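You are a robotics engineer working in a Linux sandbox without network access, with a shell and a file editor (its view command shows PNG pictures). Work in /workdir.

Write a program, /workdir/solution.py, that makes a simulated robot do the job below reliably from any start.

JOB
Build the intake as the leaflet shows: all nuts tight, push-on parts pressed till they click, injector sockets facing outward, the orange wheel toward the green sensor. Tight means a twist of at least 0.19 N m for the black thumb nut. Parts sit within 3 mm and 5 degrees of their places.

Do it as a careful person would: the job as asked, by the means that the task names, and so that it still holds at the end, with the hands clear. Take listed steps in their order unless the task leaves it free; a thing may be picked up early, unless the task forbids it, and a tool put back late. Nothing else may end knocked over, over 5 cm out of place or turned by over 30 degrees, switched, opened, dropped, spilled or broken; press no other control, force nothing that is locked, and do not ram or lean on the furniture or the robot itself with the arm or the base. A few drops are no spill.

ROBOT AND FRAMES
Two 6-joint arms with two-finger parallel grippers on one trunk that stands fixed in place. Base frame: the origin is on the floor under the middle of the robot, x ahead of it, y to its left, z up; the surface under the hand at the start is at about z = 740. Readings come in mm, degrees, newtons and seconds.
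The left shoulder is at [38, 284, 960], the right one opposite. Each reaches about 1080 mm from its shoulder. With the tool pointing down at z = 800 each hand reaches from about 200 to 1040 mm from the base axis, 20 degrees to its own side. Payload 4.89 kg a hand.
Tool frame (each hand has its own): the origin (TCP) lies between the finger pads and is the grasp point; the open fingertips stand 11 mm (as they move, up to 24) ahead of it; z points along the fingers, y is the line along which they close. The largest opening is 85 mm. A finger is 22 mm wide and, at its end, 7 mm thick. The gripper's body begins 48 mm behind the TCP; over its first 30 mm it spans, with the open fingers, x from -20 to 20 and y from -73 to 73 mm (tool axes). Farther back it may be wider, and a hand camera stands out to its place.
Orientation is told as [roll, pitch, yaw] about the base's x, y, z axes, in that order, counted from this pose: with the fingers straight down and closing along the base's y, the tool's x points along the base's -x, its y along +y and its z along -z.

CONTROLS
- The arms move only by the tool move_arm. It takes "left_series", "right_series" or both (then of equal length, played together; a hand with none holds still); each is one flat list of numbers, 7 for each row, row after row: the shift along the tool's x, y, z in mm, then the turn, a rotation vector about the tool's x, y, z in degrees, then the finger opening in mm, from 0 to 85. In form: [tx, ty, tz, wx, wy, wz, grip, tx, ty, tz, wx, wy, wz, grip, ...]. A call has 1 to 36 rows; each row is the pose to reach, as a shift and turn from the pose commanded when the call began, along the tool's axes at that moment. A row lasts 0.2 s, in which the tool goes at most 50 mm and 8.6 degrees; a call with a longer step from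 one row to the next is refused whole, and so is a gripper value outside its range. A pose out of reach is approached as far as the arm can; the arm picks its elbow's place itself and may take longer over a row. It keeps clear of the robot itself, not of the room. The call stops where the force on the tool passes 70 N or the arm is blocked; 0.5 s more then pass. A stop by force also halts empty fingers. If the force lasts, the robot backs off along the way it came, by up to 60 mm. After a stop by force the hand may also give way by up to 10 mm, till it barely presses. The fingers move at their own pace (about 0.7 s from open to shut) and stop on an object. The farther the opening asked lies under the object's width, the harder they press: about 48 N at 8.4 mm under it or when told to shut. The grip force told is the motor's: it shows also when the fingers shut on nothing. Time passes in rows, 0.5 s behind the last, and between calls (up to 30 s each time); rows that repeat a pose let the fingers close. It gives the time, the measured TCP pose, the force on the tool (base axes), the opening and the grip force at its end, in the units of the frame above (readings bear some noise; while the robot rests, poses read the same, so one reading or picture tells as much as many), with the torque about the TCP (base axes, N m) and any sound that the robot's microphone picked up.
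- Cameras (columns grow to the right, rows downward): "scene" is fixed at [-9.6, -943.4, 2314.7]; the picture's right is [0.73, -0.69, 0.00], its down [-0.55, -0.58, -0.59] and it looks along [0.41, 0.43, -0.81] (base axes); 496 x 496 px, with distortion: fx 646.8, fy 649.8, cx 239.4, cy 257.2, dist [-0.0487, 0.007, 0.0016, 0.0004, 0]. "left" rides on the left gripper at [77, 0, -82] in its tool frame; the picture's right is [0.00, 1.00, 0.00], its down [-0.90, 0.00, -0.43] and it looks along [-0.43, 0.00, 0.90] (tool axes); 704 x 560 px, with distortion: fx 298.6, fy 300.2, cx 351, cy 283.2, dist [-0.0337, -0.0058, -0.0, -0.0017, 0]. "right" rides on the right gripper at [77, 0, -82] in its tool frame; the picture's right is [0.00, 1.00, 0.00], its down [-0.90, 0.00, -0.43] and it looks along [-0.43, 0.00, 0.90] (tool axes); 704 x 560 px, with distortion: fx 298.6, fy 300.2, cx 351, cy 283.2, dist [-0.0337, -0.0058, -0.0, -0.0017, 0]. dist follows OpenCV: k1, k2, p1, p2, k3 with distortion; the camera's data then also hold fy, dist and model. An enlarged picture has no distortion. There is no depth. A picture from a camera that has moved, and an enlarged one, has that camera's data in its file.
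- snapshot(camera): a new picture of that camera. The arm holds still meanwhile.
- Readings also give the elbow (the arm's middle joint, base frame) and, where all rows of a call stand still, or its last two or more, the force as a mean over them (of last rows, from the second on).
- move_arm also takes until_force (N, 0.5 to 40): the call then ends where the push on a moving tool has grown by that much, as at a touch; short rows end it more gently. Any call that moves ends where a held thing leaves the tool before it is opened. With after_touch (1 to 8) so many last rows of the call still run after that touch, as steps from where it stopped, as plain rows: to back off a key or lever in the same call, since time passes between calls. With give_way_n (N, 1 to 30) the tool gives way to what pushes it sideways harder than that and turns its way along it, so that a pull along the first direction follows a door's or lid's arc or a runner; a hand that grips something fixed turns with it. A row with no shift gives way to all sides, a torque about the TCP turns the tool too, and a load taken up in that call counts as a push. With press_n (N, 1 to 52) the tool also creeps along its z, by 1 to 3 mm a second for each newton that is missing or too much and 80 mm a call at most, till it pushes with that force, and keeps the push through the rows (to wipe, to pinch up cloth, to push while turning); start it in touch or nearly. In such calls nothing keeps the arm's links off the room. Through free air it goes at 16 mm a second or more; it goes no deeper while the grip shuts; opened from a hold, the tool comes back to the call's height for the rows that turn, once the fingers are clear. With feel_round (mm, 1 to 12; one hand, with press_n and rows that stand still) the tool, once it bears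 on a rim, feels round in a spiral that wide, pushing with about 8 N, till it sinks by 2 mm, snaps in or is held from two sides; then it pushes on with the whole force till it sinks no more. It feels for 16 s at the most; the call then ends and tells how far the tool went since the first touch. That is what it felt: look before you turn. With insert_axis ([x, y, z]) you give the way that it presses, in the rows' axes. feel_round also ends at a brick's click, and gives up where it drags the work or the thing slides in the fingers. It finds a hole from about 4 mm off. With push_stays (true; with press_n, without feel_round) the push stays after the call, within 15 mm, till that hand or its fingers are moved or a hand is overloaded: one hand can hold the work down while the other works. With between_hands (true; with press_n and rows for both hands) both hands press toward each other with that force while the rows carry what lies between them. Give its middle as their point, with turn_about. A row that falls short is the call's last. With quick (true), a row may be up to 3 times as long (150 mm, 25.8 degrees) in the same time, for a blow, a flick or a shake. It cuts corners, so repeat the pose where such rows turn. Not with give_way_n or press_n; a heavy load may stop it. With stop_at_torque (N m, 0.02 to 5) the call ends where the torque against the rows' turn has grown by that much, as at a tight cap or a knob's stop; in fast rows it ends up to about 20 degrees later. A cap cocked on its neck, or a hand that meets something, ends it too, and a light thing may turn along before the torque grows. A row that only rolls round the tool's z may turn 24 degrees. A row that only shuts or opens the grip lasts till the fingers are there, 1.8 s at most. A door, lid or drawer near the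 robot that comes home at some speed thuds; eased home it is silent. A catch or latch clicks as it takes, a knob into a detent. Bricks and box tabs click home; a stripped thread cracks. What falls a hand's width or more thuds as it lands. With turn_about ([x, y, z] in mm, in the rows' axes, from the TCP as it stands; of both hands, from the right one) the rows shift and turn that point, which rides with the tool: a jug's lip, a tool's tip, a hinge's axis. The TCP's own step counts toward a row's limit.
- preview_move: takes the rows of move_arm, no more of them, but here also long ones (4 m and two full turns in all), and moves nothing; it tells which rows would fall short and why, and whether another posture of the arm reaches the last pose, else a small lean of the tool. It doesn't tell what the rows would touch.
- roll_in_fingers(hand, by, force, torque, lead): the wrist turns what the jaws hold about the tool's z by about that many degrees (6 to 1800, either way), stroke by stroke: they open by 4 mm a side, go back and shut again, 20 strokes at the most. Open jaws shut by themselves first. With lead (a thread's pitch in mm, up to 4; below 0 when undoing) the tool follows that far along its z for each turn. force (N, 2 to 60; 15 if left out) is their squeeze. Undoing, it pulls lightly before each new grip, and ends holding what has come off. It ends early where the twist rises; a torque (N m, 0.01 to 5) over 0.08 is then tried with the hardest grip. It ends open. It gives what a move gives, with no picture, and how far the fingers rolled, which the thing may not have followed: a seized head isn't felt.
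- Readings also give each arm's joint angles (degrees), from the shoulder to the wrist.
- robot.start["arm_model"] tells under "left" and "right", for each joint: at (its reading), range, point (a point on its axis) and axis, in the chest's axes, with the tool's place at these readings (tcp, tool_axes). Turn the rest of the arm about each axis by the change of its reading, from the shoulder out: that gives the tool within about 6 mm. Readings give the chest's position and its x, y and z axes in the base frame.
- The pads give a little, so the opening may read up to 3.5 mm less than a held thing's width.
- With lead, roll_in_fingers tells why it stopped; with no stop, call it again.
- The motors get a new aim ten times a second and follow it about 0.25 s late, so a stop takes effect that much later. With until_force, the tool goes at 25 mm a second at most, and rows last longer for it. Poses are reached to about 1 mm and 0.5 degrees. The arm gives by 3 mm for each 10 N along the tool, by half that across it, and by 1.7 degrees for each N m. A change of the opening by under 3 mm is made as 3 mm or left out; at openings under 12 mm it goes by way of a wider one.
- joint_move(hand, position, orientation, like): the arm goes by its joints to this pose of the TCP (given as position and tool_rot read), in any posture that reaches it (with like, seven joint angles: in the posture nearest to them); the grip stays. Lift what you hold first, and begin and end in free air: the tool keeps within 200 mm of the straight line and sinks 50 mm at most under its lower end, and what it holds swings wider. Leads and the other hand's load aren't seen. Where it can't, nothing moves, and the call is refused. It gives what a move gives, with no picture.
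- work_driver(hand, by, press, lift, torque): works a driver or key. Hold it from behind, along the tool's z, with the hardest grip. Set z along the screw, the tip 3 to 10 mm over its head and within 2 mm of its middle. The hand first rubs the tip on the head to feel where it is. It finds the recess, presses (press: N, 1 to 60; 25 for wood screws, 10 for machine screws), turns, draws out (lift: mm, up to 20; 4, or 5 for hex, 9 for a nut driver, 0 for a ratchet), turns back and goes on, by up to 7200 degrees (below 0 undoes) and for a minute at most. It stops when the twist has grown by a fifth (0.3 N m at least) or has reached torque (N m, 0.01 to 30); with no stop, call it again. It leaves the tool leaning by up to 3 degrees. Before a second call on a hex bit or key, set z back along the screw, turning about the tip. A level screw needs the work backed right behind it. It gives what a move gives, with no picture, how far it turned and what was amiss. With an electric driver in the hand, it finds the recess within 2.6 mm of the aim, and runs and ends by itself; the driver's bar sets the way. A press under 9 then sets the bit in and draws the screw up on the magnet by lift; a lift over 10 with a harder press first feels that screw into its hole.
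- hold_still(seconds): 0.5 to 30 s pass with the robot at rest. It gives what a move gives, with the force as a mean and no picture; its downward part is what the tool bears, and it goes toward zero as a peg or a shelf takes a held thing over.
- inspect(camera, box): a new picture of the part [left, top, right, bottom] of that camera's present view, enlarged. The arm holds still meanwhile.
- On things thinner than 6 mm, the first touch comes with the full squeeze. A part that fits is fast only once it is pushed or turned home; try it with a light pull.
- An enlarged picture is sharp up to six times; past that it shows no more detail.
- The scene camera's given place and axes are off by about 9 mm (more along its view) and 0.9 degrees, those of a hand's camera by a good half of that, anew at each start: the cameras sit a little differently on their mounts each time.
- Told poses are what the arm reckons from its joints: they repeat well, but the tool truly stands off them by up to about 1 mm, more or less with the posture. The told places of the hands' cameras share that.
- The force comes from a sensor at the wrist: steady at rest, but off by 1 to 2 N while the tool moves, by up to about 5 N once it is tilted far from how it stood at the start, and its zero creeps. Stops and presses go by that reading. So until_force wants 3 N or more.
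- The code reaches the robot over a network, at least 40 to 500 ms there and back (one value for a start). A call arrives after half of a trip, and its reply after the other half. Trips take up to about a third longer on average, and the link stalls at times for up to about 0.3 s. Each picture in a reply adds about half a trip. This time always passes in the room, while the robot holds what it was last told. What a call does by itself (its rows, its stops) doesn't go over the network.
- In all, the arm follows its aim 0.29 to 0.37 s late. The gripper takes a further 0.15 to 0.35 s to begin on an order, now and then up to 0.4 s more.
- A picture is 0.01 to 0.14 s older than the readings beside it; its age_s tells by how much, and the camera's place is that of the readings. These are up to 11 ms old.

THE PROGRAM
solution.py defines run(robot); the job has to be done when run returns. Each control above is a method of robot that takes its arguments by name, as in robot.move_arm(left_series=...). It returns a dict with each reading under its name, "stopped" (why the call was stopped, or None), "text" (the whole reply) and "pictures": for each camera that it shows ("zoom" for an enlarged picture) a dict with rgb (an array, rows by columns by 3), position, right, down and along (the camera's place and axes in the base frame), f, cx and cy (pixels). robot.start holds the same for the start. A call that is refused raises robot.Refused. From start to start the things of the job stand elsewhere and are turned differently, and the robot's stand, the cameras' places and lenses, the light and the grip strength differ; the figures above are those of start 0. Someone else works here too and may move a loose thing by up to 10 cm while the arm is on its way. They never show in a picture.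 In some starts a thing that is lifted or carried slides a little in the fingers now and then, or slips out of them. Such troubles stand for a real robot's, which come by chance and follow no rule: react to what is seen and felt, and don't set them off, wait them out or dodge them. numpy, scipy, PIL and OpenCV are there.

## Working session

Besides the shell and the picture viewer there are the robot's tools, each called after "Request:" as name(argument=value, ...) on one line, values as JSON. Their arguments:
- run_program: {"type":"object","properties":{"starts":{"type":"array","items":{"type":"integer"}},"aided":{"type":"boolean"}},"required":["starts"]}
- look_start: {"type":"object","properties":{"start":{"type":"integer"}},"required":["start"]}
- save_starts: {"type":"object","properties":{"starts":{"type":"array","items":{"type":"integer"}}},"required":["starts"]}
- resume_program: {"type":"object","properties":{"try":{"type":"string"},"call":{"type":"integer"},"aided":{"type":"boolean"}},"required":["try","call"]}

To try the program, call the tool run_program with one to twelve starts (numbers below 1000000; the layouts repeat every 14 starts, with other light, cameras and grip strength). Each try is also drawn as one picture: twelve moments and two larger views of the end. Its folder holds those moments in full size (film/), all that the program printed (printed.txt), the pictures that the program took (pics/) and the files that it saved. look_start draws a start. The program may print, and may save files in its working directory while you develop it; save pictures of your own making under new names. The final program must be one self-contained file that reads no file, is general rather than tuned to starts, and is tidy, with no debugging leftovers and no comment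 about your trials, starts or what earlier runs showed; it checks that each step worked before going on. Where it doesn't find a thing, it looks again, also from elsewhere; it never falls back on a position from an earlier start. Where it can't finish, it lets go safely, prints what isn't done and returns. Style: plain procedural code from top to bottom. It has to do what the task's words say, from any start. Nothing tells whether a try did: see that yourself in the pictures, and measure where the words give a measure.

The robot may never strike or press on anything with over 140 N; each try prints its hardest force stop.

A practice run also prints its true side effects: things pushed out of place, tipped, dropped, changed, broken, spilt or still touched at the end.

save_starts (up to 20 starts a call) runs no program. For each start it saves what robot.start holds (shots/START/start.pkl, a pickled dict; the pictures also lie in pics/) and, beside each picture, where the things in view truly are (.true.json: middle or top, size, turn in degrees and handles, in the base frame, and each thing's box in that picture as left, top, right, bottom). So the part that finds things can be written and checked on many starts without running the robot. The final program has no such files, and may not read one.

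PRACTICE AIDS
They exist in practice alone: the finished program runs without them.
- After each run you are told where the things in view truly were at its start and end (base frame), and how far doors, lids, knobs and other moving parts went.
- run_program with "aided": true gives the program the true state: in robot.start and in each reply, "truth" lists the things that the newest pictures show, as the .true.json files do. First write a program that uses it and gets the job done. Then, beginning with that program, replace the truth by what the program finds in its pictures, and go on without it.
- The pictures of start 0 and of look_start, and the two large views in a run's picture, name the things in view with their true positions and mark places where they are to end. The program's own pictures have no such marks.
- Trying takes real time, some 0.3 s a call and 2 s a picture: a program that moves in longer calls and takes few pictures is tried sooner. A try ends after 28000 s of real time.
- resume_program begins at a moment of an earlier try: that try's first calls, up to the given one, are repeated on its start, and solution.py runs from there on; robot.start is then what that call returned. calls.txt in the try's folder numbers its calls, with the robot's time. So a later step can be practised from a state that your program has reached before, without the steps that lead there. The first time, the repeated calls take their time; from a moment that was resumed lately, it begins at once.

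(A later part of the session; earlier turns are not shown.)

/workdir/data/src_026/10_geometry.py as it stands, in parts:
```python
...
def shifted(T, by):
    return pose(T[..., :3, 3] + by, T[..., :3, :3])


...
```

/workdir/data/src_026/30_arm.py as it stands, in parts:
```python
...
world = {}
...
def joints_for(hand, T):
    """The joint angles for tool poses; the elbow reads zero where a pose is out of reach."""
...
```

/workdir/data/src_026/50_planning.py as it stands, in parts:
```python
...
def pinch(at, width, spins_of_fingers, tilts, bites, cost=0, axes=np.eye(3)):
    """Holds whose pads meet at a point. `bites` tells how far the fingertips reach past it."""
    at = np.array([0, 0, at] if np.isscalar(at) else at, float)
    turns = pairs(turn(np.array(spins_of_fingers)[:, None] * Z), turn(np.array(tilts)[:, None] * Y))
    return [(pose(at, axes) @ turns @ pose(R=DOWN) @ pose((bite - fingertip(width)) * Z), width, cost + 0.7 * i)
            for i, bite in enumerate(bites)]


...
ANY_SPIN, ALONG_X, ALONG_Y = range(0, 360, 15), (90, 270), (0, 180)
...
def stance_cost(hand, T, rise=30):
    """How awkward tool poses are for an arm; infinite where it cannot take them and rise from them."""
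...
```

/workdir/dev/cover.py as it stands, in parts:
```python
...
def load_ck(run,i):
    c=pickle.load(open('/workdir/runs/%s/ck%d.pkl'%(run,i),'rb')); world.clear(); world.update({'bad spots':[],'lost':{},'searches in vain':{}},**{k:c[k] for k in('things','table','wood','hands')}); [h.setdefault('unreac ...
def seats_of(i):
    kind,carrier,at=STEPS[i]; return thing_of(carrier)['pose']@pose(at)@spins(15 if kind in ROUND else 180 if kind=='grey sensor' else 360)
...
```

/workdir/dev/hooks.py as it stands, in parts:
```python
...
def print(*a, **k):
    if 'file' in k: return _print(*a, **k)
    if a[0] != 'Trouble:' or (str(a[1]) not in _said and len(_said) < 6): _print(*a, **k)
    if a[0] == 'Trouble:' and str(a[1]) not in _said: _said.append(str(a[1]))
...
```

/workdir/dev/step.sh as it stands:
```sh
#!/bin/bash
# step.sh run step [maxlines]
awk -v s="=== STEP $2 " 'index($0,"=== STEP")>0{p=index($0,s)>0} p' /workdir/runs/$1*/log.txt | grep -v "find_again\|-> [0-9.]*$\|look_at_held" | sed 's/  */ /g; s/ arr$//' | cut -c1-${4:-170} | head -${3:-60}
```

Request:
run_program(starts=[54,55,56,57,58,59,60,61,62,63])

```text
start 54: the program ran to its end; ended at 2635 s after 835 calls; force stops 0; side effects: none; picture: runs/026_start54/film.png
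truly, at the start (base frame, mm): red fuel rail middle [745.0, 148.0, 754.0], turned 5.0 degrees; carbon plenum cover middle [546.0, -70.0, 769.0], turned -90.0 degrees; short silver trumpet middle [872.0, -316.0, 758.0], turned -88.0 degrees; long blue trumpet middle [832.0, -109.0, 767.0], turned -161.0 degrees; long blue trumpet middle [719.0, -411.0, 767.0], turned 174.0 degrees; short silver trumpet middle [662.0, -487.0, 758.0], turned 120.0 degrees; fuel injector middle [463.0, 152.0, 748.0], turned 52.0 degrees; fuel injector middle [539.0, 176.0, 748.0], turned 167.0 degrees; fuel injector middle [666.0, 424.0, 748.0], turned -142.0 degrees; fuel injector middle [540.0, 295.0, 748.0], turned -138.0 degrees; black thumb nut middle [542.0, 238.0, 747.0], turned -51.0 degrees; black thumb nut middle [769.0, 359.0, 747.0], turned -57.0 degrees; black thumb nut middle [534.0, 389.0, 747.0], turned 157.0 degrees; grey pressure sensor middle [492.0, -315.0, 750.0], turned -23.0 degrees; green temperature sensor middle [803.0, -495.0, 749.0], turned 98.0 degrees; white restrictor middle [524.0, -464.0, 764.0], turned -105.0 degrees
truly, at the end (base frame, mm): red fuel rail middle [666.0, -78.0, 813.0], turned -90.0 degrees; carbon plenum cover middle [757.0, -71.0, 831.0], turned -90.0 degrees; fuel injector middle [675.0, -38.0, 782.0], turned -89.0 degrees; fuel injector middle [675.0, -166.0, 782.0], turned -89.0 degrees; fuel injector middle [675.0, -102.0, 782.0], turned -91.0 degrees; fuel injector middle [675.0, 26.0, 782.0], turned -90.0 degrees; black thumb nut middle [652.0, -134.0, 834.0], turned 14.0 degrees; black thumb nut middle [742.0, 98.0, 813.0], turned -42.0 degrees; black thumb nut middle [742.0, -238.0, 813.0], turned 164.0 degrees; black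 thumb nut middle [652.0, -6.0, 834.0], turned -157.0 degrees; grey pressure sensor middle [757.0, 11.0, 860.0], turned 90.0 degrees; green temperature sensor middle [757.0, -153.0, 860.0], turned -4.0 degrees; white restrictor middle [757.0, -71.0, 881.0], turned -154.0 degrees; throttle body middle [757.0, -76.0, 920.0], turned -90.0 degrees; red air filter middle [757.0, -71.0, 955.0], turned 64.0 degrees
Trouble: the injector cannot be taken from where it lies
Trouble: the injector is not where it seemed to be
Trouble: the rail is no longer at its place
Trouble: the table was not felt where it should be
Trouble: the blue trumpet slipped out
The intake is built.

start 55: the program ran to its end; ended at 1813 s after 675 calls; force stops 0; side effects: none; picture: runs/026_start55/film.png
truly, at the start (base frame, mm): red fuel rail middle [731.0, -85.0, 754.0], turned 90.0 degrees; carbon plenum cover middle [627.0, -104.0, 769.0], turned -88.0 degrees; short silver trumpet middle [907.0, -344.0, 758.0], turned 4.0 degrees; long blue trumpet middle [950.0, -146.0, 767.0], turned 89.0 degrees; long blue trumpet middle [965.0, -432.0, 767.0], turned -146.0 degrees; short silver trumpet middle [702.0, -373.0, 758.0], turned -89.0 degrees; fuel injector middle [626.0, 199.0, 748.0], turned -87.0 degrees; fuel injector middle [724.0, 171.0, 748.0], turned -98.0 degrees; fuel injector middle [659.0, 259.0, 748.0], turned -126.0 degrees; fuel injector middle [955.0, 0.0, 748.0], turned -6.0 degrees; black thumb nut middle [924.0, 365.0, 747.0], turned 122.0 degrees; black thumb nut middle [705.0, 381.0, 747.0], turned 110.0 degrees; black thumb nut middle [697.0, 129.0, 747.0], turned 98.0 degrees; black thumb nut middle [652.0, 394.0, 747.0], turned 161.0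 degrees; grey pressure sensor middle [938.0, -277.0, 750.0], turned -13.0 degrees; green temperature sensor middle [612.0, -452.0, 749.0], turned -89.0 degrees
truly, at the end (base frame, mm): red fuel rail middle [766.0, -77.0, 813.0], turned -90.0 degrees; carbon plenum cover middle [858.0, -70.0, 831.0], turned -90.0 degrees; fuel injector middle [775.0, 26.0, 782.0], turned -90.0 degrees; fuel injector middle [775.0, -102.0, 782.0], turned -90.0 degrees; fuel injector middle [775.0, -38.0, 782.0], turned -90.0 degrees; fuel injector middle [775.0, -166.0, 782.0], turned -90.0 degrees; black thumb nut middle [842.0, -238.0, 813.0], turned 155.0 degrees; black thumb nut middle [842.0, 98.0, 813.0], turned 164.0 degrees; black thumb nut middle [752.0, -134.0, 834.0], turned 166.0 degrees; black thumb nut middle [752.0, -6.0, 834.0], turned -132.0 degrees; grey pressure sensor middle [858.0, 12.0, 860.0], turned 90.0 degrees; green temperature sensor middle [858.0, -152.0, 860.0], turned -19.0 degrees; white restrictor middle [858.0, -70.0, 881.0], turned -162.0 degrees; throttle body middle [858.0, -75.0, 920.0], turned -91.0 degrees; red air filter middle [858.0, -70.0, 955.0], turned -55.0 degrees
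Trouble: the silver trumpet is no longer at its place
The intake is built.

start 56: the program ran to its end; ended at 1779 s after 650 calls; force stops 0; side effects: none; picture: runs/026_start56/film.png
truly, at the start (base frame, mm): red fuel rail middle [731.0, 72.0, 754.0], turned 174.0 degrees; carbon plenum cover middle [572.0, -169.0, 769.0], turned -86.0 degrees; short silver trumpet middle [592.0, -531.0, 758.0], turned -136.0 degrees; long blue trumpet middle [890.0, -217.0, 767.0], turned 80.0 degrees; long blue trumpet middle [785.0, -599.0, 767.0], turned 171.0 degrees; short silver trumpet middle [729.0, -381.0, 758.0], turned 158.0 degrees; fuel injector middle [807.0, 349.0, 748.0], turned 69.0 degrees; fuel injector middle [626.0, 191.0, 748.0], turned -109.0 degrees; fuel injector middle [948.0, 189.0, 748.0], turned -108.0 degrees; fuel injector middle [665.0, -113.0, 750.0], turned 148.0 degrees; black thumb nut middle [535.0, 140.0, 747.0], turned -81.0 degrees; black thumb nut middle [723.0, 295.0, 747.0], turned -29.0 degrees; black thumb nut middle [795.0, 252.0, 747.0], turned 17.0 degrees; black thumb nut middle [600.0, 318.0, 747.0], turned -80.0 degrees; grey pressure sensor middle [588.0, -404.0, 750.0], turned -29.0 degrees; green temperature sensor middle [736.0, -658.0, 749.0], turned 163.0 degrees
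truly, at the end (base frame, mm): red fuel rail middle [716.0, -178.0, 813.0], turned -90.0 degrees; carbon plenum cover middle [807.0, -170.0, 831.0], turned -90.0 degrees; fuel injector middle [725.0, -138.0, 782.0], turned -90.0 degrees; fuel injector middle [725.0, -74.0, 782.0], turned -90.0 degrees; fuel injector middle [725.0, -266.0, 782.0], turned -91.0 degrees; fuel injector middle [725.0, -202.0, 782.0], turned -90.0 degrees; black thumb nut middle [702.0, -234.0, 834.0], turned -27.0 degrees; black thumb nut middle [792.0, -2.0, 813.0], turned 34.0 degrees; black thumb nut middle [792.0, -338.0, 813.0], turned -2.0 degrees; black thumb nut middle [702.0, -106.0, 834.0], turned 5.0 degrees; grey pressure sensor middle [807.0, -88.0, 860.0], turned 90.0 degrees; green temperature sensor middle [807.0, -252.0, 860.0], turned -35.0 degrees; white restrictor middle [807.0, -170.0, 881.0], turned -170.0 degrees; throttle body middle [807.0, -175.0, 920.0], turned -90.0 degrees; red air filter middle [807.0, -170.0, 955.0], turned -132.0 degrees
The intake is built.

start 57: the program ran to its end; ended at 1869 s after 684 calls; force stops 0; side effects: none; picture: runs/026_start57/film.png
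truly, at the start (base frame, mm): red fuel rail middle [807.0, 74.0, 754.0], turned 7.0 degrees; carbon plenum cover middle [579.0, -253.0, 769.0], turned -93.0 degrees; short silver trumpet middle [639.0, -639.0, 758.0], turned -1.0 degrees; long blue trumpet middle [904.0, -343.0, 767.0], turned 126.0 degrees; long blue trumpet middle [1025.0, -577.0, 767.0], turned -97.0 degrees; short silver trumpet middle [770.0, -412.0, 758.0], turned -144.0 degrees; fuel injector middle [832.0, 239.0, 748.0], turned -79.0 degrees; fuel injector middle [893.0, -106.0, 748.0], turned 108.0 degrees; fuel injector middle [665.0, -65.0, 750.0], turned -164.0 degrees; fuel injector middle [1007.0, 222.0, 748.0], turned 37.0 degrees; black thumb nut middle [770.0, 263.0, 747.0], turned -112.0 degrees; black thumb nut middle [686.0, 362.0, 747.0], turned -89.0 degrees; black thumb nut middle [628.0, 168.0, 747.0], turned 79.0 degrees; black thumb nut middle [611.0, 80.0, 747.0], turned 31.0 degrees; grey pressure sensor middle [858.0, -567.0, 750.0], turned 47.0 degrees; green temperature sensor middle [534.0, -601.0, 749.0], turned 146.0 degrees
truly, at the end (base frame, mm): red fuel rail middle [716.0, -178.0, 813.0], turned -90.0 degrees; carbon plenum cover middle [808.0, -170.0, 831.0], turned -90.0 degrees; fuel injector middle [725.0, -74.0, 782.0], turned -90.0 degrees; fuel injector middle [725.0, -266.0, 782.0], turned -90.0 degrees; fuel injector middle [725.0, -202.0, 782.0], turned -91.0 degrees; fuel injector middle [725.0, -138.0, 782.0], turned -90.0 degrees; black thumb nut middle [792.0, -338.0, 813.0], turned -155.0 degrees; black thumb nut middle [792.0, -2.0, 813.0], turned -41.0 degrees; black thumb nut middle [702.0, -234.0, 834.0], turned 123.0 degrees; black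 thumb nut middle [702.0, -106.0, 834.0], turned 98.0 degrees; grey pressure sensor middle [808.0, -88.0, 860.0], turned 90.0 degrees; green temperature sensor middle [808.0, -252.0, 860.0], turned -55.0 degrees; white restrictor middle [808.0, -170.0, 881.0], turned -162.0 degrees; throttle body middle [808.0, -175.0, 920.0], turned -90.0 degrees; red air filter middle [808.0, -170.0, 955.0], turned 109.0 degrees
The intake is built.

start 58: the program ran to its end; ended at 3530 s after 1294 calls; force stops 0; side effects: none; picture: runs/026_start58/film.png
truly, at the start (base frame, mm): red fuel rail middle [830.0, 109.0, 754.0], turned -177.0 degrees; carbon plenum cover middle [717.0, -137.0, 769.0], turned -98.0 degrees; short silver trumpet middle [950.0, -711.0, 758.0], turned -126.0 degrees; long blue trumpet middle [890.0, -381.0, 767.0], turned 132.0 degrees; long blue trumpet middle [762.0, -397.0, 767.0], turned -117.0 degrees; short silver trumpet middle [923.0, -605.0, 758.0], turned 108.0 degrees; fuel injector middle [653.0, 142.0, 748.0], turned -95.0 degrees; fuel injector middle [936.0, 250.0, 748.0], turned -84.0 degrees; fuel injector middle [798.0, 339.0, 748.0], turned 22.0 degrees; fuel injector middle [1010.0, -23.0, 748.0], turned 70.0 degrees; black thumb nut middle [830.0, 262.0, 747.0], turned -84.0 degrees; black thumb nut middle [677.0, 216.0, 747.0], turned 42.0 degrees; black thumb nut middle [614.0, -101.0, 747.0], turned 147.0 degrees; black thumb nut middle [731.0, 207.0, 747.0], turned -161.0 degrees; grey pressure sensor middle [893.0, -484.0, 750.0], turned 30.0 degrees; green temperature sensor middle [852.0, -549.0, 749.0], turned 35.0 degrees
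truly, at the end (base frame, mm): red fuel rail middle [816.0, -179.0, 813.0], turned -90.0 degrees; carbon plenum cover middle [907.0, -170.0, 831.0], turned -90.0 degrees; fuel injector middle [825.0, -138.0, 782.0], turned -90.0 degrees; fuel injector middle [825.0, -202.0, 782.0], turned -91.0 degrees; fuel injector middle [825.0, -74.0, 782.0], turned -90.0 degrees; fuel injector middle [825.0, -266.0, 782.0], turned -90.0 degrees; black thumb nut middle [714.0, 65.0, 747.0], turned 149.0 degrees; black thumb nut middle [802.0, -234.0, 834.0], turned 91.0 degrees; black thumb nut middle [802.0, -106.0, 834.0], turned -132.0 degrees; black thumb nut middle [892.0, -2.0, 813.0], turned -38.0 degrees; grey pressure sensor middle [893.0, -484.0, 750.0], turned 30.0 degrees; green temperature sensor middle [852.0, -549.0, 749.0], turned 35.0 degrees; white restrictor middle [1011.0, -521.0, 764.0], turned 127.0 degrees; throttle body middle [696.0, -616.0, 758.0], turned -154.0 degrees; red air filter middle [792.0, -627.0, 767.0], turned 89.0 degrees
Trouble: the injector cannot be taken from where it lies
Trouble: the injector slipped out
Trouble: the right arm did not get through: None
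Trouble: the nut slipped out
Trouble: the nut has swung too far in the fingers
Trouble: the nut does not go in
FAILED ('nut', 'base', (-16, 168, 66))
Not done: nut, nut, grey sensor, green sensor, restrictor, throttle, filter

start 59: the program ran to its end; ended at 1778 s after 648 calls; force stops 0; side effects: none; picture: runs/026_start59/film.png
truly, at the start (base frame, mm): red fuel rail middle [724.0, 132.0, 754.0], turned 165.0 degrees; carbon plenum cover middle [549.0, -146.0, 769.0], turned -84.0 degrees; short silver trumpet middle [754.0, -648.0, 758.0], turned -88.0 degrees; long blue trumpet middle [840.0, -415.0, 767.0], turned 134.0 degrees; long blue trumpet middle [559.0, -555.0, 767.0], turned 72.0 degrees; short silver trumpet middle [599.0, -374.0, 758.0], turned -88.0 degrees; fuel injector middle [949.0, 273.0, 748.0], turned -52.0 degrees; fuel injector middle [545.0, 339.0, 748.0], turned -159.0 degrees; fuel injector middle [783.0, 365.0, 748.0], turned 90.0 degrees; fuel injector middle [795.0, 295.0, 748.0], turned 101.0 degrees; black thumb nut middle [509.0, 83.0, 747.0], turned -38.0 degrees; black thumb nut middle [720.0, 311.0, 747.0], turned -149.0 degrees; black thumb nut middle [530.0, 216.0, 747.0], turned -175.0 degrees; black thumb nut middle [491.0, 286.0, 747.0], turned 134.0 degrees; grey pressure sensor middle [491.0, -432.0, 750.0], turned -132.0 degrees; green temperature sensor middle [676.0, -500.0, 749.0], turned -153.0 degrees
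truly, at the end (base frame, mm): red fuel rail middle [666.0, -128.0, 813.0], turned -90.0 degrees; carbon plenum cover middle [758.0, -120.0, 831.0], turned -90.0 degrees; fuel injector middle [675.0, -216.0, 782.0], turned -91.0 degrees; fuel injector middle [675.0, -24.0, 782.0], turned -91.0 degrees; fuel injector middle [675.0, -152.0, 782.0], turned -91.0 degrees; fuel injector middle [675.0, -88.0, 782.0], turned -90.0 degrees; black thumb nut middle [652.0, -184.0, 834.0], turned 22.0 degrees; black thumb nut middle [742.0, -288.0, 813.0], turned -127.0 degrees; black thumb nut middle [742.0, 48.0, 813.0], turned -123.0 degrees; black thumb nut middle [652.0, -56.0, 834.0], turned -131.0 degrees; grey pressure sensor middle [758.0, -38.0, 860.0], turned -90.0 degrees; green temperature sensor middle [758.0, -202.0, 860.0], turned -40.0 degrees; white restrictor middle [758.0, -120.0, 881.0], turned -22.0 degrees; throttle body middle [758.0, -124.0, 920.0], turned -89.0 degrees; red air filter middle [758.0, -120.0, 955.0], turned -101.0 degrees
The intake is built.

start 60: the program ran to its end; ended at 2125 s after 722 calls; force stops 0; side effects: none; picture: runs/026_start60/film.png
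truly, at the start (base frame, mm): red fuel rail middle [665.0, 239.0, 754.0], turned 180.0 degrees; carbon plenum cover middle [546.0, -20.0, 769.0], turned -90.0 degrees; short silver trumpet middle [850.0, -310.0, 758.0], turned 95.0 degrees; long blue trumpet middle [844.0, -95.0, 767.0], turned -133.0 degrees; long blue trumpet middle [815.0, -430.0, 767.0], turned -79.0 degrees; short silver trumpet middle [588.0, -426.0, 758.0], turned 172.0 degrees; fuel injector middle [464.0, 291.0, 748.0], turned -66.0 degrees; fuel injector middle [564.0, 490.0, 748.0], turned 125.0 degrees; fuel injector middle [842.0, 459.0, 748.0], turned -105.0 degrees; fuel injector middle [902.0, 274.0, 748.0], turned -133.0 degrees; black thumb nut middle [512.0, 227.0, 747.0], turned -7.0 degrees; black thumb nut middle [687.0, 182.0, 747.0], turned 176.0 degrees; black thumb nut middle [550.0, 318.0, 747.0], turned -110.0 degrees; black thumb nut middle [718.0, 427.0, 747.0], turned 19.0 degrees; grey pressure sensor middle [609.0, -270.0, 750.0], turned 26.0 degrees; green temperature sensor middle [611.0, -319.0, 749.0], turned -155.0 degrees
truly, at the end (base frame, mm): red fuel rail middle [666.0, -29.0, 813.0], turned -90.0 degrees; carbon plenum cover middle [758.0, -20.0, 831.0], turned -90.0 degrees; fuel injector middle [675.0, 76.0, 782.0], turned -90.0 degrees; fuel injector middle [675.0, -116.0, 782.0], turned -90.0 degrees; fuel injector middle [675.0, -52.0, 782.0], turned -90.0 degrees; fuel injector middle [675.0, 12.0, 782.0], turned -90.0 degrees; black thumb nut middle [652.0, 44.0, 834.0], turned 67.0 degrees; black thumb nut middle [742.0, -188.0, 813.0], turned -172.0 degrees; black thumb nut middle [652.0, -84.0, 834.0], turned -61.0 degrees; black thumb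 nut middle [742.0, 148.0, 813.0], turned 101.0 degrees; grey pressure sensor middle [758.0, 62.0, 860.0], turned 90.0 degrees; green temperature sensor middle [758.0, -102.0, 860.0], turned -29.0 degrees; white restrictor middle [119.0, -138.0, 69.0], turned 113.0 degrees; throttle body middle [603.0, -547.0, 758.0], turned 146.0 degrees; red air filter middle [693.0, -328.0, 767.0], turned 175.0 degrees
Trouble: the injector slipped out
Trouble: the rail is no longer at its place
Trouble: the restrictor slipped out
Trouble: no restrictor is to be seen
FAILED ('restrictor', 'cover', (0, 0, 48))
Not done: restrictor, throttle, filter

start 61: the program ran to its end; ended at 1868 s after 670 calls; force stops 0; side effects: none; picture: runs/026_start61/film.png
truly, at the start (base frame, mm): red fuel rail middle [665.0, 389.0, 754.0], turned 180.0 degrees; carbon plenum cover middle [532.0, 142.0, 769.0], turned -92.0 degrees; short silver trumpet middle [859.0, -109.0, 758.0], turned -91.0 degrees; long blue trumpet middle [875.0, 67.0, 767.0], turned -77.0 degrees; long blue trumpet middle [590.0, -375.0, 767.0], turned -86.0 degrees; short silver trumpet middle [712.0, -269.0, 758.0], turned -71.0 degrees; fuel injector middle [569.0, 467.0, 748.0], turned 60.0 degrees; fuel injector middle [834.0, 179.0, 748.0], turned -35.0 degrees; fuel injector middle [819.0, 336.0, 748.0], turned 13.0 degrees; fuel injector middle [579.0, 563.0, 748.0], turned 149.0 degrees; black thumb nut middle [854.0, 258.0, 747.0], turned 141.0 degrees; black thumb nut middle [616.0, 251.0, 747.0], turned 113.0 degrees; black thumb nut middle [624.0, 141.0, 747.0], turned 143.0 degrees; black thumb nut middle [846.0, 563.0, 747.0], turned -167.0 degrees; grey pressure sensor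 middle [605.0, -275.0, 750.0], turned -44.0 degrees; green temperature sensor middle [540.0, -144.0, 749.0], turned 61.0 degrees
truly, at the end (base frame, mm): red fuel rail middle [666.0, 122.0, 813.0], turned -90.0 degrees; carbon plenum cover middle [758.0, 131.0, 831.0], turned -90.0 degrees; fuel injector middle [675.0, 226.0, 782.0], turned -90.0 degrees; fuel injector middle [675.0, 34.0, 782.0], turned -90.0 degrees; fuel injector middle [675.0, 98.0, 782.0], turned -91.0 degrees; fuel injector middle [675.0, 162.0, 782.0], turned -89.0 degrees; black thumb nut middle [652.0, 66.0, 834.0], turned -156.0 degrees; black thumb nut middle [742.0, -38.0, 813.0], turned -178.0 degrees; black thumb nut middle [742.0, 298.0, 813.0], turned -134.0 degrees; black thumb nut middle [652.0, 194.0, 834.0], turned -109.0 degrees; grey pressure sensor middle [757.0, 213.0, 860.0], turned -90.0 degrees; green temperature sensor middle [758.0, 49.0, 860.0], turned 35.0 degrees; white restrictor middle [758.0, 131.0, 881.0], turned -15.0 degrees; throttle body middle [758.0, 126.0, 920.0], turned -89.0 degrees; red air filter middle [758.0, 131.0, 955.0], turned 68.0 degrees; injector block middle [718.0, 475.0, 747.0], turned -90.0 degrees
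Trouble: the nut is no longer at its place
The intake is built.

start 62: the program ran to its end; ended at 1982 s after 701 calls; force stops 0; side effects: none; picture: runs/026_start62/film.png
truly, at the start (base frame, mm): red fuel rail middle [799.0, 106.0, 754.0], turned 176.0 degrees; carbon plenum cover middle [678.0, -137.0, 769.0], turned -86.0 degrees; short silver trumpet middle [952.0, -291.0, 758.0], turned 26.0 degrees; long blue trumpet middle [953.0, -507.0, 767.0], turned 28.0 degrees; long blue trumpet middle [729.0, -378.0, 767.0], turned -138.0 degrees; short silver trumpet middle [821.0, -395.0, 758.0], turned 97.0 degrees; fuel injector middle [618.0, 329.0, 748.0], turned 46.0 degrees; fuel injector middle [891.0, 328.0, 748.0], turned 124.0 degrees; fuel injector middle [790.0, 259.0, 748.0], turned -103.0 degrees; fuel injector middle [828.0, 31.0, 750.0], turned 18.0 degrees; black thumb nut middle [643.0, 186.0, 747.0], turned -84.0 degrees; black thumb nut middle [631.0, 92.0, 747.0], turned -52.0 degrees; black thumb nut middle [1049.0, 125.0, 747.0], turned -153.0 degrees; black thumb nut middle [711.0, 293.0, 747.0], turned 71.0 degrees; grey pressure sensor middle [756.0, -493.0, 750.0], turned -38.0 degrees; green temperature sensor middle [809.0, -486.0, 749.0], turned -134.0 degrees
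truly, at the end (base frame, mm): red fuel rail middle [766.0, -178.0, 813.0], turned -90.0 degrees; carbon plenum cover middle [857.0, -169.0, 831.0], turned -90.0 degrees; fuel injector middle [775.0, -74.0, 782.0], turned -90.0 degrees; fuel injector middle [775.0, -138.0, 782.0], turned -90.0 degrees; fuel injector middle [775.0, -202.0, 782.0], turned -91.0 degrees; fuel injector middle [775.0, -266.0, 782.0], turned -90.0 degrees; black thumb nut middle [752.0, -106.0, 834.0], turned -12.0 degrees; black thumb nut middle [752.0, -234.0, 834.0], turned -1.0 degrees; black thumb nut middle [842.0, -338.0, 813.0], turned -102.0 degrees; black thumb nut middle [842.0, -2.0, 813.0], turned 148.0 degrees; grey pressure sensor middle [857.0, -87.0, 860.0], turned -90.0 degrees; green temperature sensor middle [857.0, -251.0, 860.0], turned -32.0 degrees; white restrictor middle [857.0, -169.0, 881.0], turned -16.0 degrees; throttle body middle [857.0, -174.0, 920.0], turned -90.0 degrees; red air filter middle [857.0, -169.0, 955.0], turned 171.0 degrees
Trouble: the nut is no longer at its place
Trouble: the nut has swung too far in the fingers
The intake is built.

start 63: the program ran to its end; ended at 2058 s after 693 calls; force stops 0; side effects: none; picture: runs/026_start63/film.png
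truly, at the start (base frame, mm): red fuel rail middle [691.0, 416.0, 754.0], turned -31.0 degrees; carbon plenum cover middle [603.0, -36.0, 769.0], turned 91.0 degrees; short silver trumpet middle [603.0, -525.0, 758.0], turned -98.0 degrees; long blue trumpet middle [682.0, -485.0, 767.0], turned 63.0 degrees; long blue trumpet middle [795.0, -578.0, 767.0], turned 139.0 degrees; short silver trumpet middle [712.0, -310.0, 758.0], turned -6.0 degrees; fuel injector middle [877.0, 59.0, 748.0], turned 173.0 degrees; fuel injector middle [927.0, 132.0, 748.0], turned 61.0 degrees; fuel injector middle [525.0, 317.0, 748.0], turned 35.0 degrees; fuel injector middle [848.0, 132.0, 748.0], turned -96.0 degrees; black thumb nut middle [730.0, 204.0, 747.0], turned 23.0 degrees; black thumb nut middle [646.0, 199.0, 747.0], turned 86.0 degrees; black thumb nut middle [959.0, 193.0, 747.0], turned 175.0 degrees; black thumb nut middle [591.0, 287.0, 747.0], turned 170.0 degrees; grey pressure sensor middle [853.0, -390.0, 750.0], turned 16.0 degrees; green temperature sensor middle [539.0, -296.0, 749.0], turned -76.0 degrees
truly, at the end (base frame, mm): red fuel rail middle [716.0, -78.0, 813.0], turned -90.0 degrees; carbon plenum cover middle [809.0, -69.0, 831.0], turned -90.0 degrees; fuel injector middle [725.0, -166.0, 782.0], turned -90.0 degrees; fuel injector middle [725.0, 26.0, 782.0], turned -90.0 degrees; fuel injector middle [725.0, -38.0, 782.0], turned -90.0 degrees; fuel injector middle [725.0, -102.0, 782.0], turned -90.0 degrees; black thumb nut middle [792.0, 98.0, 813.0], turned 60.0 degrees; black thumb nut middle [702.0, -134.0, 834.0], turned 150.0 degrees; black thumb nut middle [792.0, -238.0, 813.0], turned 176.0 degrees; black thumb nut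 middle [702.0, -6.0, 834.0], turned -124.0 degrees; grey pressure sensor middle [808.0, 13.0, 860.0], turned 90.0 degrees; green temperature sensor middle [809.0, -151.0, 860.0], turned -41.0 degrees; white restrictor middle [808.0, -69.0, 881.0], turned -165.0 degrees; throttle body middle [809.0, -74.0, 920.0], turned -89.0 degrees; red air filter middle [808.0, -69.0, 955.0], turned 60.0 degrees
Trouble: the injector slipped out
The intake is built.
```

```bash
cd /workdir && cat dev/rep.py; python dev/rep.py 026 2>&1 | cut -c1-230 | head -90
```

```text
# rep.py run_prefix [level] : short report of runs
import sys,glob,re
for f in sorted(sum([glob.glob('/workdir/runs/%s*/log.txt'%p) for p in sys.argv[1].split(',')],[])):
    print('#####',f.split('/')[-2]); pat=sys.argv[2] if len(sys.argv)>2 else 'TROUBLE|FAILED|REFUSED|END|Error|thud|crack|forget'
    step=''
    for l in open(f):
        m=re.search(r'=== STEP (\d+ \w+)',l)
        if m: step=m.group(1)
        if re.search(pat,l): print('[%s]'%step,re.sub(r'\s+',' ',l.strip())[:260])
##### 026_start54
[2 injector] 133 351.8 TROUBLE the injector cannot be taken from where it lies
[2 injector] 153 414.3 TROUBLE the injector is not where it seemed to be
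[4 rail] 249 659.8 TROUBLE the rail is no longer at its place
[4 rail] 266 738.0 TROUBLE the rail is no longer at its place
[4 rail] 305 874.9 TROUBLE the table was not felt where it should be
[8 blue] 424 1445.7 TROUBLE the blue trumpet slipped out
[18 filter] 835 2634.6 END cpu 442 rss 280
##### 026_start55
[7 silver] 299 895.1 TROUBLE the silver trumpet is no longer at its place
[18 filter] 675 1812.6 END cpu 166 rss 248
##### 026_start56
[18 filter] 650 1779.4 END cpu 191 rss 266
##### 026_start57
[18 filter] 684 1868.6 END cpu 177 rss 250
##### 026_start58
[3 injector] 203 536.8 TROUBLE the injector cannot be taken from where it lies
[3 injector] 214 566.7 TROUBLE the injector slipped out
[12 nut] 468 1592.7 TROUBLE the right arm did not get through: None
[12 nut] 483 1640.4 TROUBLE the nut slipped out
[12 nut] 556 1821.9 TROUBLE the nut has swung too far in the fingers
[12 nut] 621 1968.0 TROUBLE the nut has swung too far in the fingers
[12 nut] 714 2177.7 TROUBLE the nut has swung too far in the fingers
[12 nut] 736 2230.2 TROUBLE the nut slipped out
[12 nut] 848 2494.7 TROUBLE the nut does not go in
[12 nut] 929 2678.9 TROUBLE the nut does not go in
[12 nut] 1026 2907.7 TROUBLE the nut does not go in
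[12 nut] 1107 3096.2 TROUBLE the nut does not go in
[12 nut] 1188 3280.4 TROUBLE the nut does not go in
[12 nut] 1285 3506.3 TROUBLE the nut does not go in
[12 nut] 1285 3506.3 FAILED ('nut', 'base', (-16, 168, 66))
[12 nut] 1294 3529.6 END cpu 326 rss 256
##### 026_start59
[18 filter] 648 1777.8 END cpu 165 rss 272
##### 026_start60
[1 injector] 99 252.7 TROUBLE the injector slipped out
[4 rail] 239 532.6 TROUBLE the rail is no longer at its place
[16 restrictor] 565 1735.6 TROUBLE the restrictor slipped out
[16 restrictor] 566 1738.1 REPLY move_arm {'heard': 'thud, thud'}
[16 restrictor] 721 2120.2 TROUBLE no restrictor is to be seen
[16 restrictor] 721 2120.2 TROUBLE no restrictor is to be seen
[16 restrictor] 721 2120.2 TROUBLE no restrictor is to be seen
[16 restrictor] 721 2120.2 TROUBLE no restrictor is to be seen
[16 restrictor] 721 2120.2 TROUBLE no restrictor is to be seen
[16 restrictor] 721 2120.2 TROUBLE no restrictor is to be seen
[16 restrictor] 721 2120.2 TROUBLE no restrictor is to be seen
[16 restrictor] 721 2120.2 TROUBLE no restrictor is to be seen
[16 restrictor] 721 2120.2 TROUBLE no restrictor is to be seen
[16 restrictor] 721 2120.2 TROUBLE no restrictor is to be seen
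[16 restrictor] 721 2120.2 TROUBLE no restrictor is to be seen
[16 restrictor] 721 2120.2 FAILED ('restrictor', 'cover', (0, 0, 48))
[16 restrictor] 722 2125.0 END cpu 229 rss 261
##### 026_start61
[5 nut] 241 512.0 TROUBLE the nut is no longer at its place
[18 filter] 670 1868.3 END cpu 164 rss 251
##### 026_start62
[5 nut] 215 477.7 TROUBLE the nut is no longer at its place
[12 nut] 409 1130.0 TROUBLE the nut has swung too far in the fingers
[18 filter] 701 1982.0 END cpu 188 rss 243
##### 026_start63
[2 injector] 129 334.4 TROUBLE the injector slipped out
[18 filter] 693 2058.3 END cpu 178 rss 253
```

```bash
cd /workdir && dev/step.sh 026_start58 12 130 220
```

```text
 445 1350.9 === STEP 12 nut cpu 174
 445 1350.9 route_for nut[731. 205. 748.]
 445 1350.9 -> leg[right w23 (6, 4, 0) last=True cost8.4]
 445 1350.9 route_for nut[829. 261. 748.]
 445 1350.9 -> leg[left w23 (6, 4, 0) last=True cost8.8]
 446 1355.5 examine nut[731. 205. 748.] leg[right w23 (6, 4, 0) last=True cost8.4]
 449 1359.9 search nut [449] 10 1.66(0.79)@730,205,748/0 1.64(0.80)@730,205,748/0 1.32(0.51)@731,206,748/180 1.26(0.41)@727,206,752/90 1.25(0.41)@727,205,752/91
 449 1359.9 fit nut v [449] q0.80 [-0. -0. -0.] [-0. 0. -1.2]
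 449 1359.9 fit nut v [449] q0.79 [-0. 0. -0.] [-0. 0. -2.]
 449 1359.9 -> True
 449 1359.9 route_for nut[730. 205. 748.]
 449 1359.9 -> leg[right w23 (6, 4, 0) last=True cost8.3]
 449 1359.9 pick_up nut[730. 205. 748.] leg[right w23 (6, 4, 0) last=True cost8.3]
 451 1365.9 fit nut v [451] q0.81 [-0.3 -0. -0. ] [-0. 0. 0.]
 451 1365.9 grasp right nut[730. 205. 747.] [728.9 204.1 767.6]l4 23.20
 453 1371.5 grip 0 -> 23.2 force 58.4
 454 1373.4 insert right base[ 872. -171. 785.] [-16. 168. 66.]l180 4
 454 1373.4 line_up right base[ 872. -171. 785.] [-16. 168. 66.]l180 True
 456 1378.2 fit nut v [456] q0.85 [-1.3 0. -0.5] [-0. 0.8 -0. ]
 456 1378.2 fit nut v [456] q0.85 [-1.4 0. -0.3] [-0. 0.9 0. ]
 457 1378.2 fit base v [457, 456] q0.48 [-0.3 -0.5 0.1] [ 0.2 -0.4 -0.3]
 457 1378.2 start_thread right [888.1 -4.9 831.9]l5
 458 1382.9 . [-0.3 -0.5 11.8] F [-0.4 0.2 -0.4] M [-0.02, -0.06, 0.05] w 23.2
 459 1384.6 . [ 1.2 -1.4 8.1] F [-1.8 -3.2 -0.3] M [-0.01, -0.12, 0.07] w 22.4
 460 1390.3 . [-0.4 2.5 7.9] F [1.8 5.3 1.9] M [0.15, -0.05, 0.12] w 22.0
 461 1391.9 . [-0.5 2.6 7.9] F [3. 3. 0.8] M [0.22, -0.17, 0.08] w 22.0
 462 1393.4 . [-0.5 2.5 7.9] F [ 0.6 12.6 -0.5] M [0.24, -0.06, 0.14] w 22.0
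 462 1393.4 -> True
 462 1393.4 tighten right [890.3 -3.5 804.7]l180
 463 1396.8 nearest_hold right nut[890. -1. 820.] [889.8 -1. 804.7]l180 <zip object at 0x7fe6f9f585c0> 8
 463 1396.8 -> [-1.4 -0.4 27.7]l5
 465 1467.7 REPLY roll_in_fingers {'fingers rolled': 1030.0, 'strokes': 7}
 465 1467.7 . [5.3 2.5 4.7] F [-0.8 -0.3 -0.4] M [0.02, -0.11, 0.05] w 33.2
 466 1533.4 REPLY roll_in_fingers {'fingers rolled': 900.0, 'strokes': 6}
 466 1533.4 . [6.1 2.7 2. ] F [-0.6 -0.5 0.3] M [0.05, -0.1, 0.06] w 33.2
 467 1590.4 REPLY roll_in_fingers {'stopped': 'the arm has no room for the strokes', 'fingers rolled': 3.0, 'strokes': 7}
 467 1590.4 . [1.6 2.7 1.9] F [ 6.9 3.3 -1.1] M [0.12, 0.09, 0.02] w 22.8
 468 1592.7 TROUBLE the right arm did not get through: None
 468 1592.7 === STEP 12 nut cpu 179
 468 1592.7 route_for nut[890. -1. 820.]
 468 1592.7 -> leg[left w23 (6, 4, 0) last=True cost9.7]
 468 1592.7 route_for nut[829. 261. 748.]
 469 1596.2 examine nut[890. -1. 820.] leg[left w23 (6, 4, 0) last=True cost9.7]
 475 1612.1 search nut [475] 0 
 475 1612.1 search nut [474] 0 
 478 1617.7 search nut [475, 478] 0 
 478 1617.7 search nut [477] 0 
 478 1617.7 search_perched nut[890. -1. 820.] (dict,dict) n21 25
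 478 1617.7 search nut [475, 478] 13 1.51(0.80)@892,-2,813/0 1.46(0.80)@892,-2,813/0 1.46(0.80)@892,-2,813/0 1.18(0.49)@891,-1,816/124 1.18(0.49)@892,-3,815/46
 478 1617.7 fit nut v [475, 478] q0.80 [-0. -0. -0.] [-0. 0. 1.]
 478 1617.7 fit nut v [475, 478] q0.80 [0. 0. 0.] [ 0. -0. 0.2]
 478 1617.7 fit nut v [475, 478] q0.80 [-0. 0. 0.] [0. 0. 0.1]
 478 1617.7 -> True
 478 1617.7 route_for nut[892. -2. 813.]
 478 1617.7 -> leg[left w23 (6, 4, 0) last=True cost9.9]
 478 1617.7 pick_up nut[892. -2. 813.] leg[left w23 (6, 4, 0) last=True cost9.9]
 480 1632.5 fit nut v [480] q0.85 [-0. -0. -0.] [-0. 0. -0.]
 480 1632.5 grasp left nut[892. -2. 813.] [890.6 -1.3 833.6]l6 23.20
 482 1638.4 grip 0 -> 22.8 force 58.4
 483 1640.4 REPLY move_arm {'stopped': 'stopped in row 4 (left hand): the held thing left the tool; the commanded pose is now the measured one'}
 483 1640.4 SLIP left at [890.8 -1.2 860.8] rel base [-15.5 169.9 122.2] pick ('nut', [891.0, -1.0, 834.0], 1632.5) w 0.0 44.2 None ['pick_up']
 483 1640.4 TROUBLE the nut slipped out
 483 1640.4 lose nut[892. -2. 841.]
 484 1643.2 === STEP 12 nut cpu 189
 484 1643.2 look_for nut
 491 1669.9 search nut [488, 491] 5 0.82(0.27)@595,3,752/90 0.78(0.21)@595,1,752/90 0.74(0.16)@598,-14,752/90 0.68(0.19)@596,-19,752/89 0.60(0.20)@598,-12,752/90
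 491 1669.9 route_for nut[829. 261. 748.]
 491 1669.9 -> leg[left w23 (6, 4, 0) last=True cost8.8]
 491 1669.9 route_for nut[595. 3. 752.]
 491 1669.9 -> leg[right w23 (6, 4, 0) last=False cost9.8]
 492 1675.5 examine nut[829. 261. 748.] leg[left w23 (6, 4, 0) last=True cost8.8]
 495 1679.2 search nut [495] 10 1.67(0.80)@830,262,748/0 1.67(0.79)@830,262,748/0 1.33(0.49)@832,261,748/180 1.31(0.46)@831,262,752/90 1.23(0.44)@828,262,752/90
 495 1679.2 fit nut v [495] q0.79 [ 0. 0. -0.] [ 0. 0. -0.9]
 495 1679.2 fit nut v [495] q0.79 [-0. 0. -0.] [ 0. 0. -0.2]
 495 1679.2 -> True
 495 1679.2 route_for nut[830. 262. 748.]
 495 1679.2 -> leg[left w23 (6, 4, 0) last=True cost8.8]
 495 1679.2 pick_up nut[830. 262. 748.] leg[left w23 (6, 4, 0) last=True cost8.8]
 497 1684.9 fit nut v [497] q0.84 [ 0.3 -0.1 0. ] [ 0. 0. -0.]
 497 1684.9 grasp left nut[830. 261. 748.] [828.2 261.5 767.6]l6 23.20
 499 1690.7 grip 0 -> 22.8 force 58.4
 500 1692.7 insert left base[ 872. -171. 785.] [-16. 168. 66.]l180 4
 500 1692.7 line_up left base[ 872. -171. 785.] [-16. 168. 66.]l180 True
 502 1697.7 fit nut v [502] q0.86 [-0.2 -0. 0.2] [ 0. -0.2 -0. ]
 502 1697.7 fit nut v [502] q0.87 [-0.6 -0. 0.7] [ 0. -0.6 0. ]
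 503 1697.7 fit base v [503, 502] q0.45 [ 0.6 0.9 -0.3] [ 0.6 -0.6 0.1]
 503 1697.7 start_thread left [889.1 -1.9 831.9]l6
 504 1701.7 . [ 0.3 -0.4 16.7] F [-0.3 -0.6 8.5] M [-0.07, -0.13, -0.02] w 22.8
 505 1703.2 . [ 0.2 -0.4 16.7] F [-1. 0.2 1.4] M [0.03, -0.08, 0.0] w 22.8
 506 1708.9 . [ 0.7 -0.1 16.7] F [0.7 2.5 4.2] M [-0.09, -0.02, 0.01] w 22.8
 507 1710.4 . [ 0.1 -0.3 21.8] F [-1.1 1.1 -0.1] M [-0.13, -0.12, 0.02] w 22.8
 507 1710.4 -> False
 508 1712.7 line_up left base[ 872. -171. 785.] [-16. 168. 66.]l180 False
 510 1716.1 fit nut v [510] q0.86 [-0.1 -0. 0.1] [ 0. -0.1 -0. ]
 510 1716.1 fit nut v [510] q0.86 [-0.3 -0. 0.4] [ 0. -0.4 -0. ]
 511 1716.1 fit base v [511, 510] q0.45 [ 1.1 1.2 -0.1] [ 0.3 -0.2 0.1]
 511 1716.1 start_thread left [889.8 -1.4 832.3]l5
 512 1720.1 . [-0.4 -0.8 16. ] F [-1.6 -1.3 7.1] M [-0.15, -0.14, -0.05] w 22.8
 513 1721.6 . [-0.6 -0.6 16. ] F [-1.5 1.2 2.1] M [-0.09, -0.08, -0.01] w 22.8
 514 1727.3 . [-0.2 -0.3 15.9] F [ 0. -0.5 4.7] M [-0.1, 0.0, 0.0] w 22.8
 515 1728.9 . [-0. -0.3 21.4] F [-0.7 1.3 0. ] M [-0.15, -0.05, -0.01] w 22.8
 515 1728.9 -> False
 516 1731.0 line_up left base[ 872. -171. 785.] [-16. 168. 66.]l180 False
 518 1734.2 fit nut v [518] q0.83 [-0.1 -0. 0.1] [ 0. -0.4 -0. ]
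 518 1734.2 fit nut v [518] q0.84 [-0.4 -0. 0.6] [ 0. -0.8 0. ]
 519 1734.2 fit base v [519, 518] q0.47 [1.5 1.2 0.1] [ 0.4 -0.1 0.1]
 519 1734.2 start_thread left [889. -1.2 832.6]l5
 520 1738.2 . [-1.1 -0.2 15.9] F [-1.3 0. 5.2] M [-0.08, 0.04, -0.02] w 22.8
 521 1739.7 . [-1.1 -0.2 15.8] F [-0.1 0.7 0.6] M [-0.07, 0.04, 0.0] w 22.8
 522 1745.4 . [-2.2 -0.2 15.5] F [-0.8 0. 4.3] M [-0.19, -0.06, 0.04] w 22.4
 523 1746.9 . [-1.9 0.3 20.3] F [-0.7 0.4 0.3] M [-0.01, -0.06, 0.01] w 22.4
 523 1746.9 -> False
 524 1750.0 line_up left base[ 872. -171. 785.] [-16. 168. 66.]l180 False
 526 1754.1 fit nut v [526] q0.89 [ 0.1 -0. -0.1] [-0. -0.6 0. ]
 526 1754.1 fit nut v [526] q0.89 [ 0. -0. -0.] [-0. -0.8 0. ]
 527 1754.1 fit base v [527, 526] q0.41 [ 1.5 0.9 -0. ] [ 0.4 -0.2 0.1]
 527 1754.1 start_thread left [891.5 -2.1 832.4]l5
 528 1757.5 . [ 0.8 -0.6 15.8] F [-1.8 1.2 5.6] M [-0.14, -0.02, -0.02] w 22.4
 529 1759.1 . [ 0.7 -0.6 15.8] F [-1.5 0.8 0.5] M [-0.08, -0.07, 0.0] w 22.4
 530 1765.2 . [ 1. -0.6 15.9] F [-1.4 1.4 5.1] M [-0.08, -0.09, 0.0] w 22.4
 531 1766.7 . [ 0.6 -0.6 20.6] F [-0.2 0.7 -0.1] M [-0.08, 0.01, -0.01] w 22.4
 531 1766.7 -> False
 532 1769.0 line_up left base[ 872. -171. 785.] [-16. 168. 66.]l180 False
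 534 1771.5 fit nut v [534] q0.89 [-0. 0. -0.] [-0. -0.2 0. ]
 534 1771.5 fit nut v [534] q0.89 [ 0. 0. -0.1] [-0.1 -0.3 0. ]
 535 1771.5 fit base v [535, 534] q0.50 [-0.1 1.3 0. ] [0.1 0.1 0.1]
 535 1771.5 start_thread left [889.3 -0.2 832.4]l4
 536 1775.2 . [ 0.8 -0.3 15.7] F [ 0.9 -1.2 6.6] M [-0.11, -0.08, -0.03] w 22.4
 537 1776.8 . [ 0.7 0.2 15.7] F [-0.8 0.8 0.1] M [-0.1, -0.07, -0.02] w 22.4
 538 1782.5 . [ 0.4 1.9 15.8] F [0. 2. 5.5] M [-0.05, -0.2, 0.04] w 22.4
```

```bash
cd /workdir && sed -n 462,470p runs/026_start58/calls.txt | cut -c1-330; python - <<'P'
exec(open('/workdir/dev/cover.py').read().split("if __name__")[0])
load_ck('026_start58',12)
s=seats_of(12)[0]; print(s[:3,3])
for h in world['hands']:
    for tilt in (0,4.5,6,7.5,10):
        P=s@pinch(9.6,23.2,ANY_SPIN,(tilt,-tilt),(5.5,))[0][0]
        J=joints_for(h,P); J2=joints_for(h,shifted(P,30*Z)); k=J[:,2].argmax(); print(h['name'],tilt,'elbow',J[k,2].round(1),J2[k,2].round(1),'n feasible',np.isfinite(stance_cost(h,P)).sum(),J[k].round())
P
grep -h "no room for the strokes" runs/*/log.txt | wc -l; grep -l "no room for the strokes" runs/*/log.txt; for r in 023_start44 020_start30 017_start16; do dev/step.sh $r 12 80 200 | grep -A14 "start_thread" | cut -c1-170; done
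```

```text
462 1393.4 s move_arm
463 1396.8 s move_arm
464 1399.2 s move_arm
465 1467.7 s roll_in_fingers
466 1533.4 s roll_in_fingers
467 1590.4 s roll_in_fingers
468 1592.7 s move_arm
469 1596.2 s move_arm
470 1602.4 s move_arm
[890.62  -3.09 804.54]
left 0 elbow 0.0 0.0 n feasible 0 [19. 82.  0. 82. 90. 19.]
left 4.5 elbow 13.6 6.4 n feasible 0 [ 18.  76.  14.  93.  89. -11.]
left 6 elbow 20.3 16.4 n feasible 9 [ 18.  73.  20.  99.  89. 169.]
left 7.5 elbow 25.2 22.3 n feasible 13 [ 18.  71.  25. 103.  88. 168.]
left 10 elbow 31.7 29.5 n feasible 15 [ 18.  68.  32. 109.  88. 168.]
right 0 elbow 0.0 0.0 n feasible 0 [18. 82.  0. 82. 90. 18.]
right 4.5 elbow 16.3 11.0 n feasible 5 [ 18.  75.  16.  95.  89. -12.]
right 6 elbow 22.2 18.7 n feasible 11 [ 18.  72.  22.  99.  89. 168.]
right 7.5 elbow 26.8 24.0 n feasible 15 [ 18.  70.  27. 104.  88. 168.]
right 10 elbow 33.0 30.9 n feasible 17 [ 18.  67.  33. 110.  88. -12.]
2
runs/017_start16/log.txt
runs/026_start58/log.txt
 411 1240.2 start_thread left [889.3 -0.6 833.6]l4
 412 1244.3 . [-0.3 0.4 11.8] F [-0.5 1.3 -0.3] M [-0.13, -0.05, 0.0] w 22.4
 413 1246.0 . [ 0.5 -0.3 6.1] F [-0.2 1.5 1.4] M [-0.14, -0.03, -0.02] w 22.4
 414 1251.7 . [0.8 0.2 5.7] F [-0.3 0.8 2.6] M [-0.09, -0.15, 0.04] w 22.0
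 415 1253.5 . [0.7 0.2 5.7] F [-0.8 1.5 -1.2] M [-0.08, -0.09, 0.0] w 22.0
 416 1254.8 . [0.7 0.2 5.7] F [-0.7 4.4 -0.4] M [0.0, -0.21, 0.03] w 22.0
 416 1254.8 -> True
 416 1254.8 tighten left [889.3 -0.6 833.6]l4
 420 1330.2 REPLY roll_in_fingers {'fingers rolled': 975.0, 'strokes': 7}
 420 1330.2 . [ 2.6 -1.3 6. ] F [-0.6 1.3 -0.1] M [-0.16, -0.04, -0.01] w 34.1
 421 1390.0 REPLY roll_in_fingers {'fingers rolled': 240.0, 'strokes': 7}
 421 1390.0 . [ 1.1 -0.6 6.5] F [-0.9 1.2 0.5] M [-0.12, -0.1, -0.01] w 33.7
 422 1454.2 REPLY roll_in_fingers {'fingers rolled': 317.0, 'strokes': 9}
 422 1454.2 . [ 1.1 -1.7 5.3] F [-0.6 1.4 0.2] M [-0.14, -0.05, 0.0] w 34.1
 423 1522.4 REPLY roll_in_fingers {'fingers rolled': 436.0, 'strokes': 9}
 408 1121.5 start_thread left [889.6 -0. 833.8]l4
 409 1125.3 . [-0.7 -0.1 12.1] F [1.1 0.4 0.3] M [-0.08, 0.16, 0.01] w 22.9
 410 1126.8 . [ 0.2 -0.6 6.7] F [ 1.9 -1.5 1. ] M [0.06, 0.1, 0.0] w 23.1
 411 1132.3 . [0.2 0.4 6.4] F [ 3.5 -1.8 3.9] M [0.09, 0.19, 0.01] w 22.9
 412 1133.8 . [0.2 0.4 6.4] F [0.9 0.4 0. ] M [0.06, 0.16, -0.02] w 22.9
 413 1134.8 . [0.3 0.3 6.4] F [0.2 2.5 0.6] M [0.17, -0.04, 0.01] w 22.9
 413 1134.8 -> True
 413 1134.8 tighten left [889.6 -0. 833.8]l4
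 417 1205.3 REPLY roll_in_fingers {'fingers rolled': 1020.0, 'strokes': 7}
 417 1205.3 . [ 2.7 -1.5 5.7] F [0.3 0.1 0.2] M [-0.04, 0.04, -0.01] w 34.4
 418 1269.7 REPLY roll_in_fingers {'fingers rolled': 316.0, 'strokes': 9}
 418 1269.7 . [ 1.3 -1.8 4.7] F [ 0.3 -0.1 0.3] M [-0.01, 0.03, 0.0] w 33.6
 419 1332.7 REPLY roll_in_fingers {'fingers rolled': 364.0, 'strokes': 9}
 419 1332.7 . [ 2.2 -1.9 4.4] F [ 1.1 -0.2 0.4] M [0.02, 0.16, -0.01] w 34.0
 420 1406.0 REPLY roll_in_fingers {'stopped': 'the twist at the wrist rose to the torque asked for', 'fingers rolled': 383.0, 'strokes': 10}
 405 1131.6 start_thread right [890.7 -3. 833.9]l4
 406 1134.0 . [ 0.3 0.2 12. ] F [ 0.2 -0.4 0.8] M [0.08, 0.03, 0.03] w 22.8
 407 1135.5 . [ 0.3 -0.2 5.3] F [ 0.1 -0.2 1.6] M [-0.05, -0.1, 0.04] w 22.8
 408 1138.7 . [ 0.2 -0.6 4.9] F [12.8 5. 3.8] M [0.03, -0.14, 0.07] w 22.8
 409 1140.1 . [ 0.2 -0.5 4.9] F [12. 4.5 1.2] M [0.03, 0.0, 0.08] w 22.8
 410 1141.4 . [ 0.2 -0.5 4.8] F [23. 10.7 -0.1] M [0.2, -0.21, 0.1] w 22.8
 410 1141.4 -> True
 410 1141.4 tighten right
 413 1181.3 REPLY roll_in_fingers {'stopped': 'the arm has no room for the strokes', 'fingers rolled': 74.0, 'strokes': 6}
 413 1181.3 . [0.2 0.3 5. ] F [17.3 8.9 0.6] M [0.17, -0.19, 0.06] w 23.1
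 414 1183.3 TROUBLE the right arm did not get through: None
 414 1183.3 === STEP 12 nut cpu 149
 414 1183.3 route_for nut[892. -2. 819.]
 414 1183.3 -> leg[right w23 (6, 4, 0) last=True cost11.5]
 414 1183.3 route_for nut[827. 259. 748.]
```

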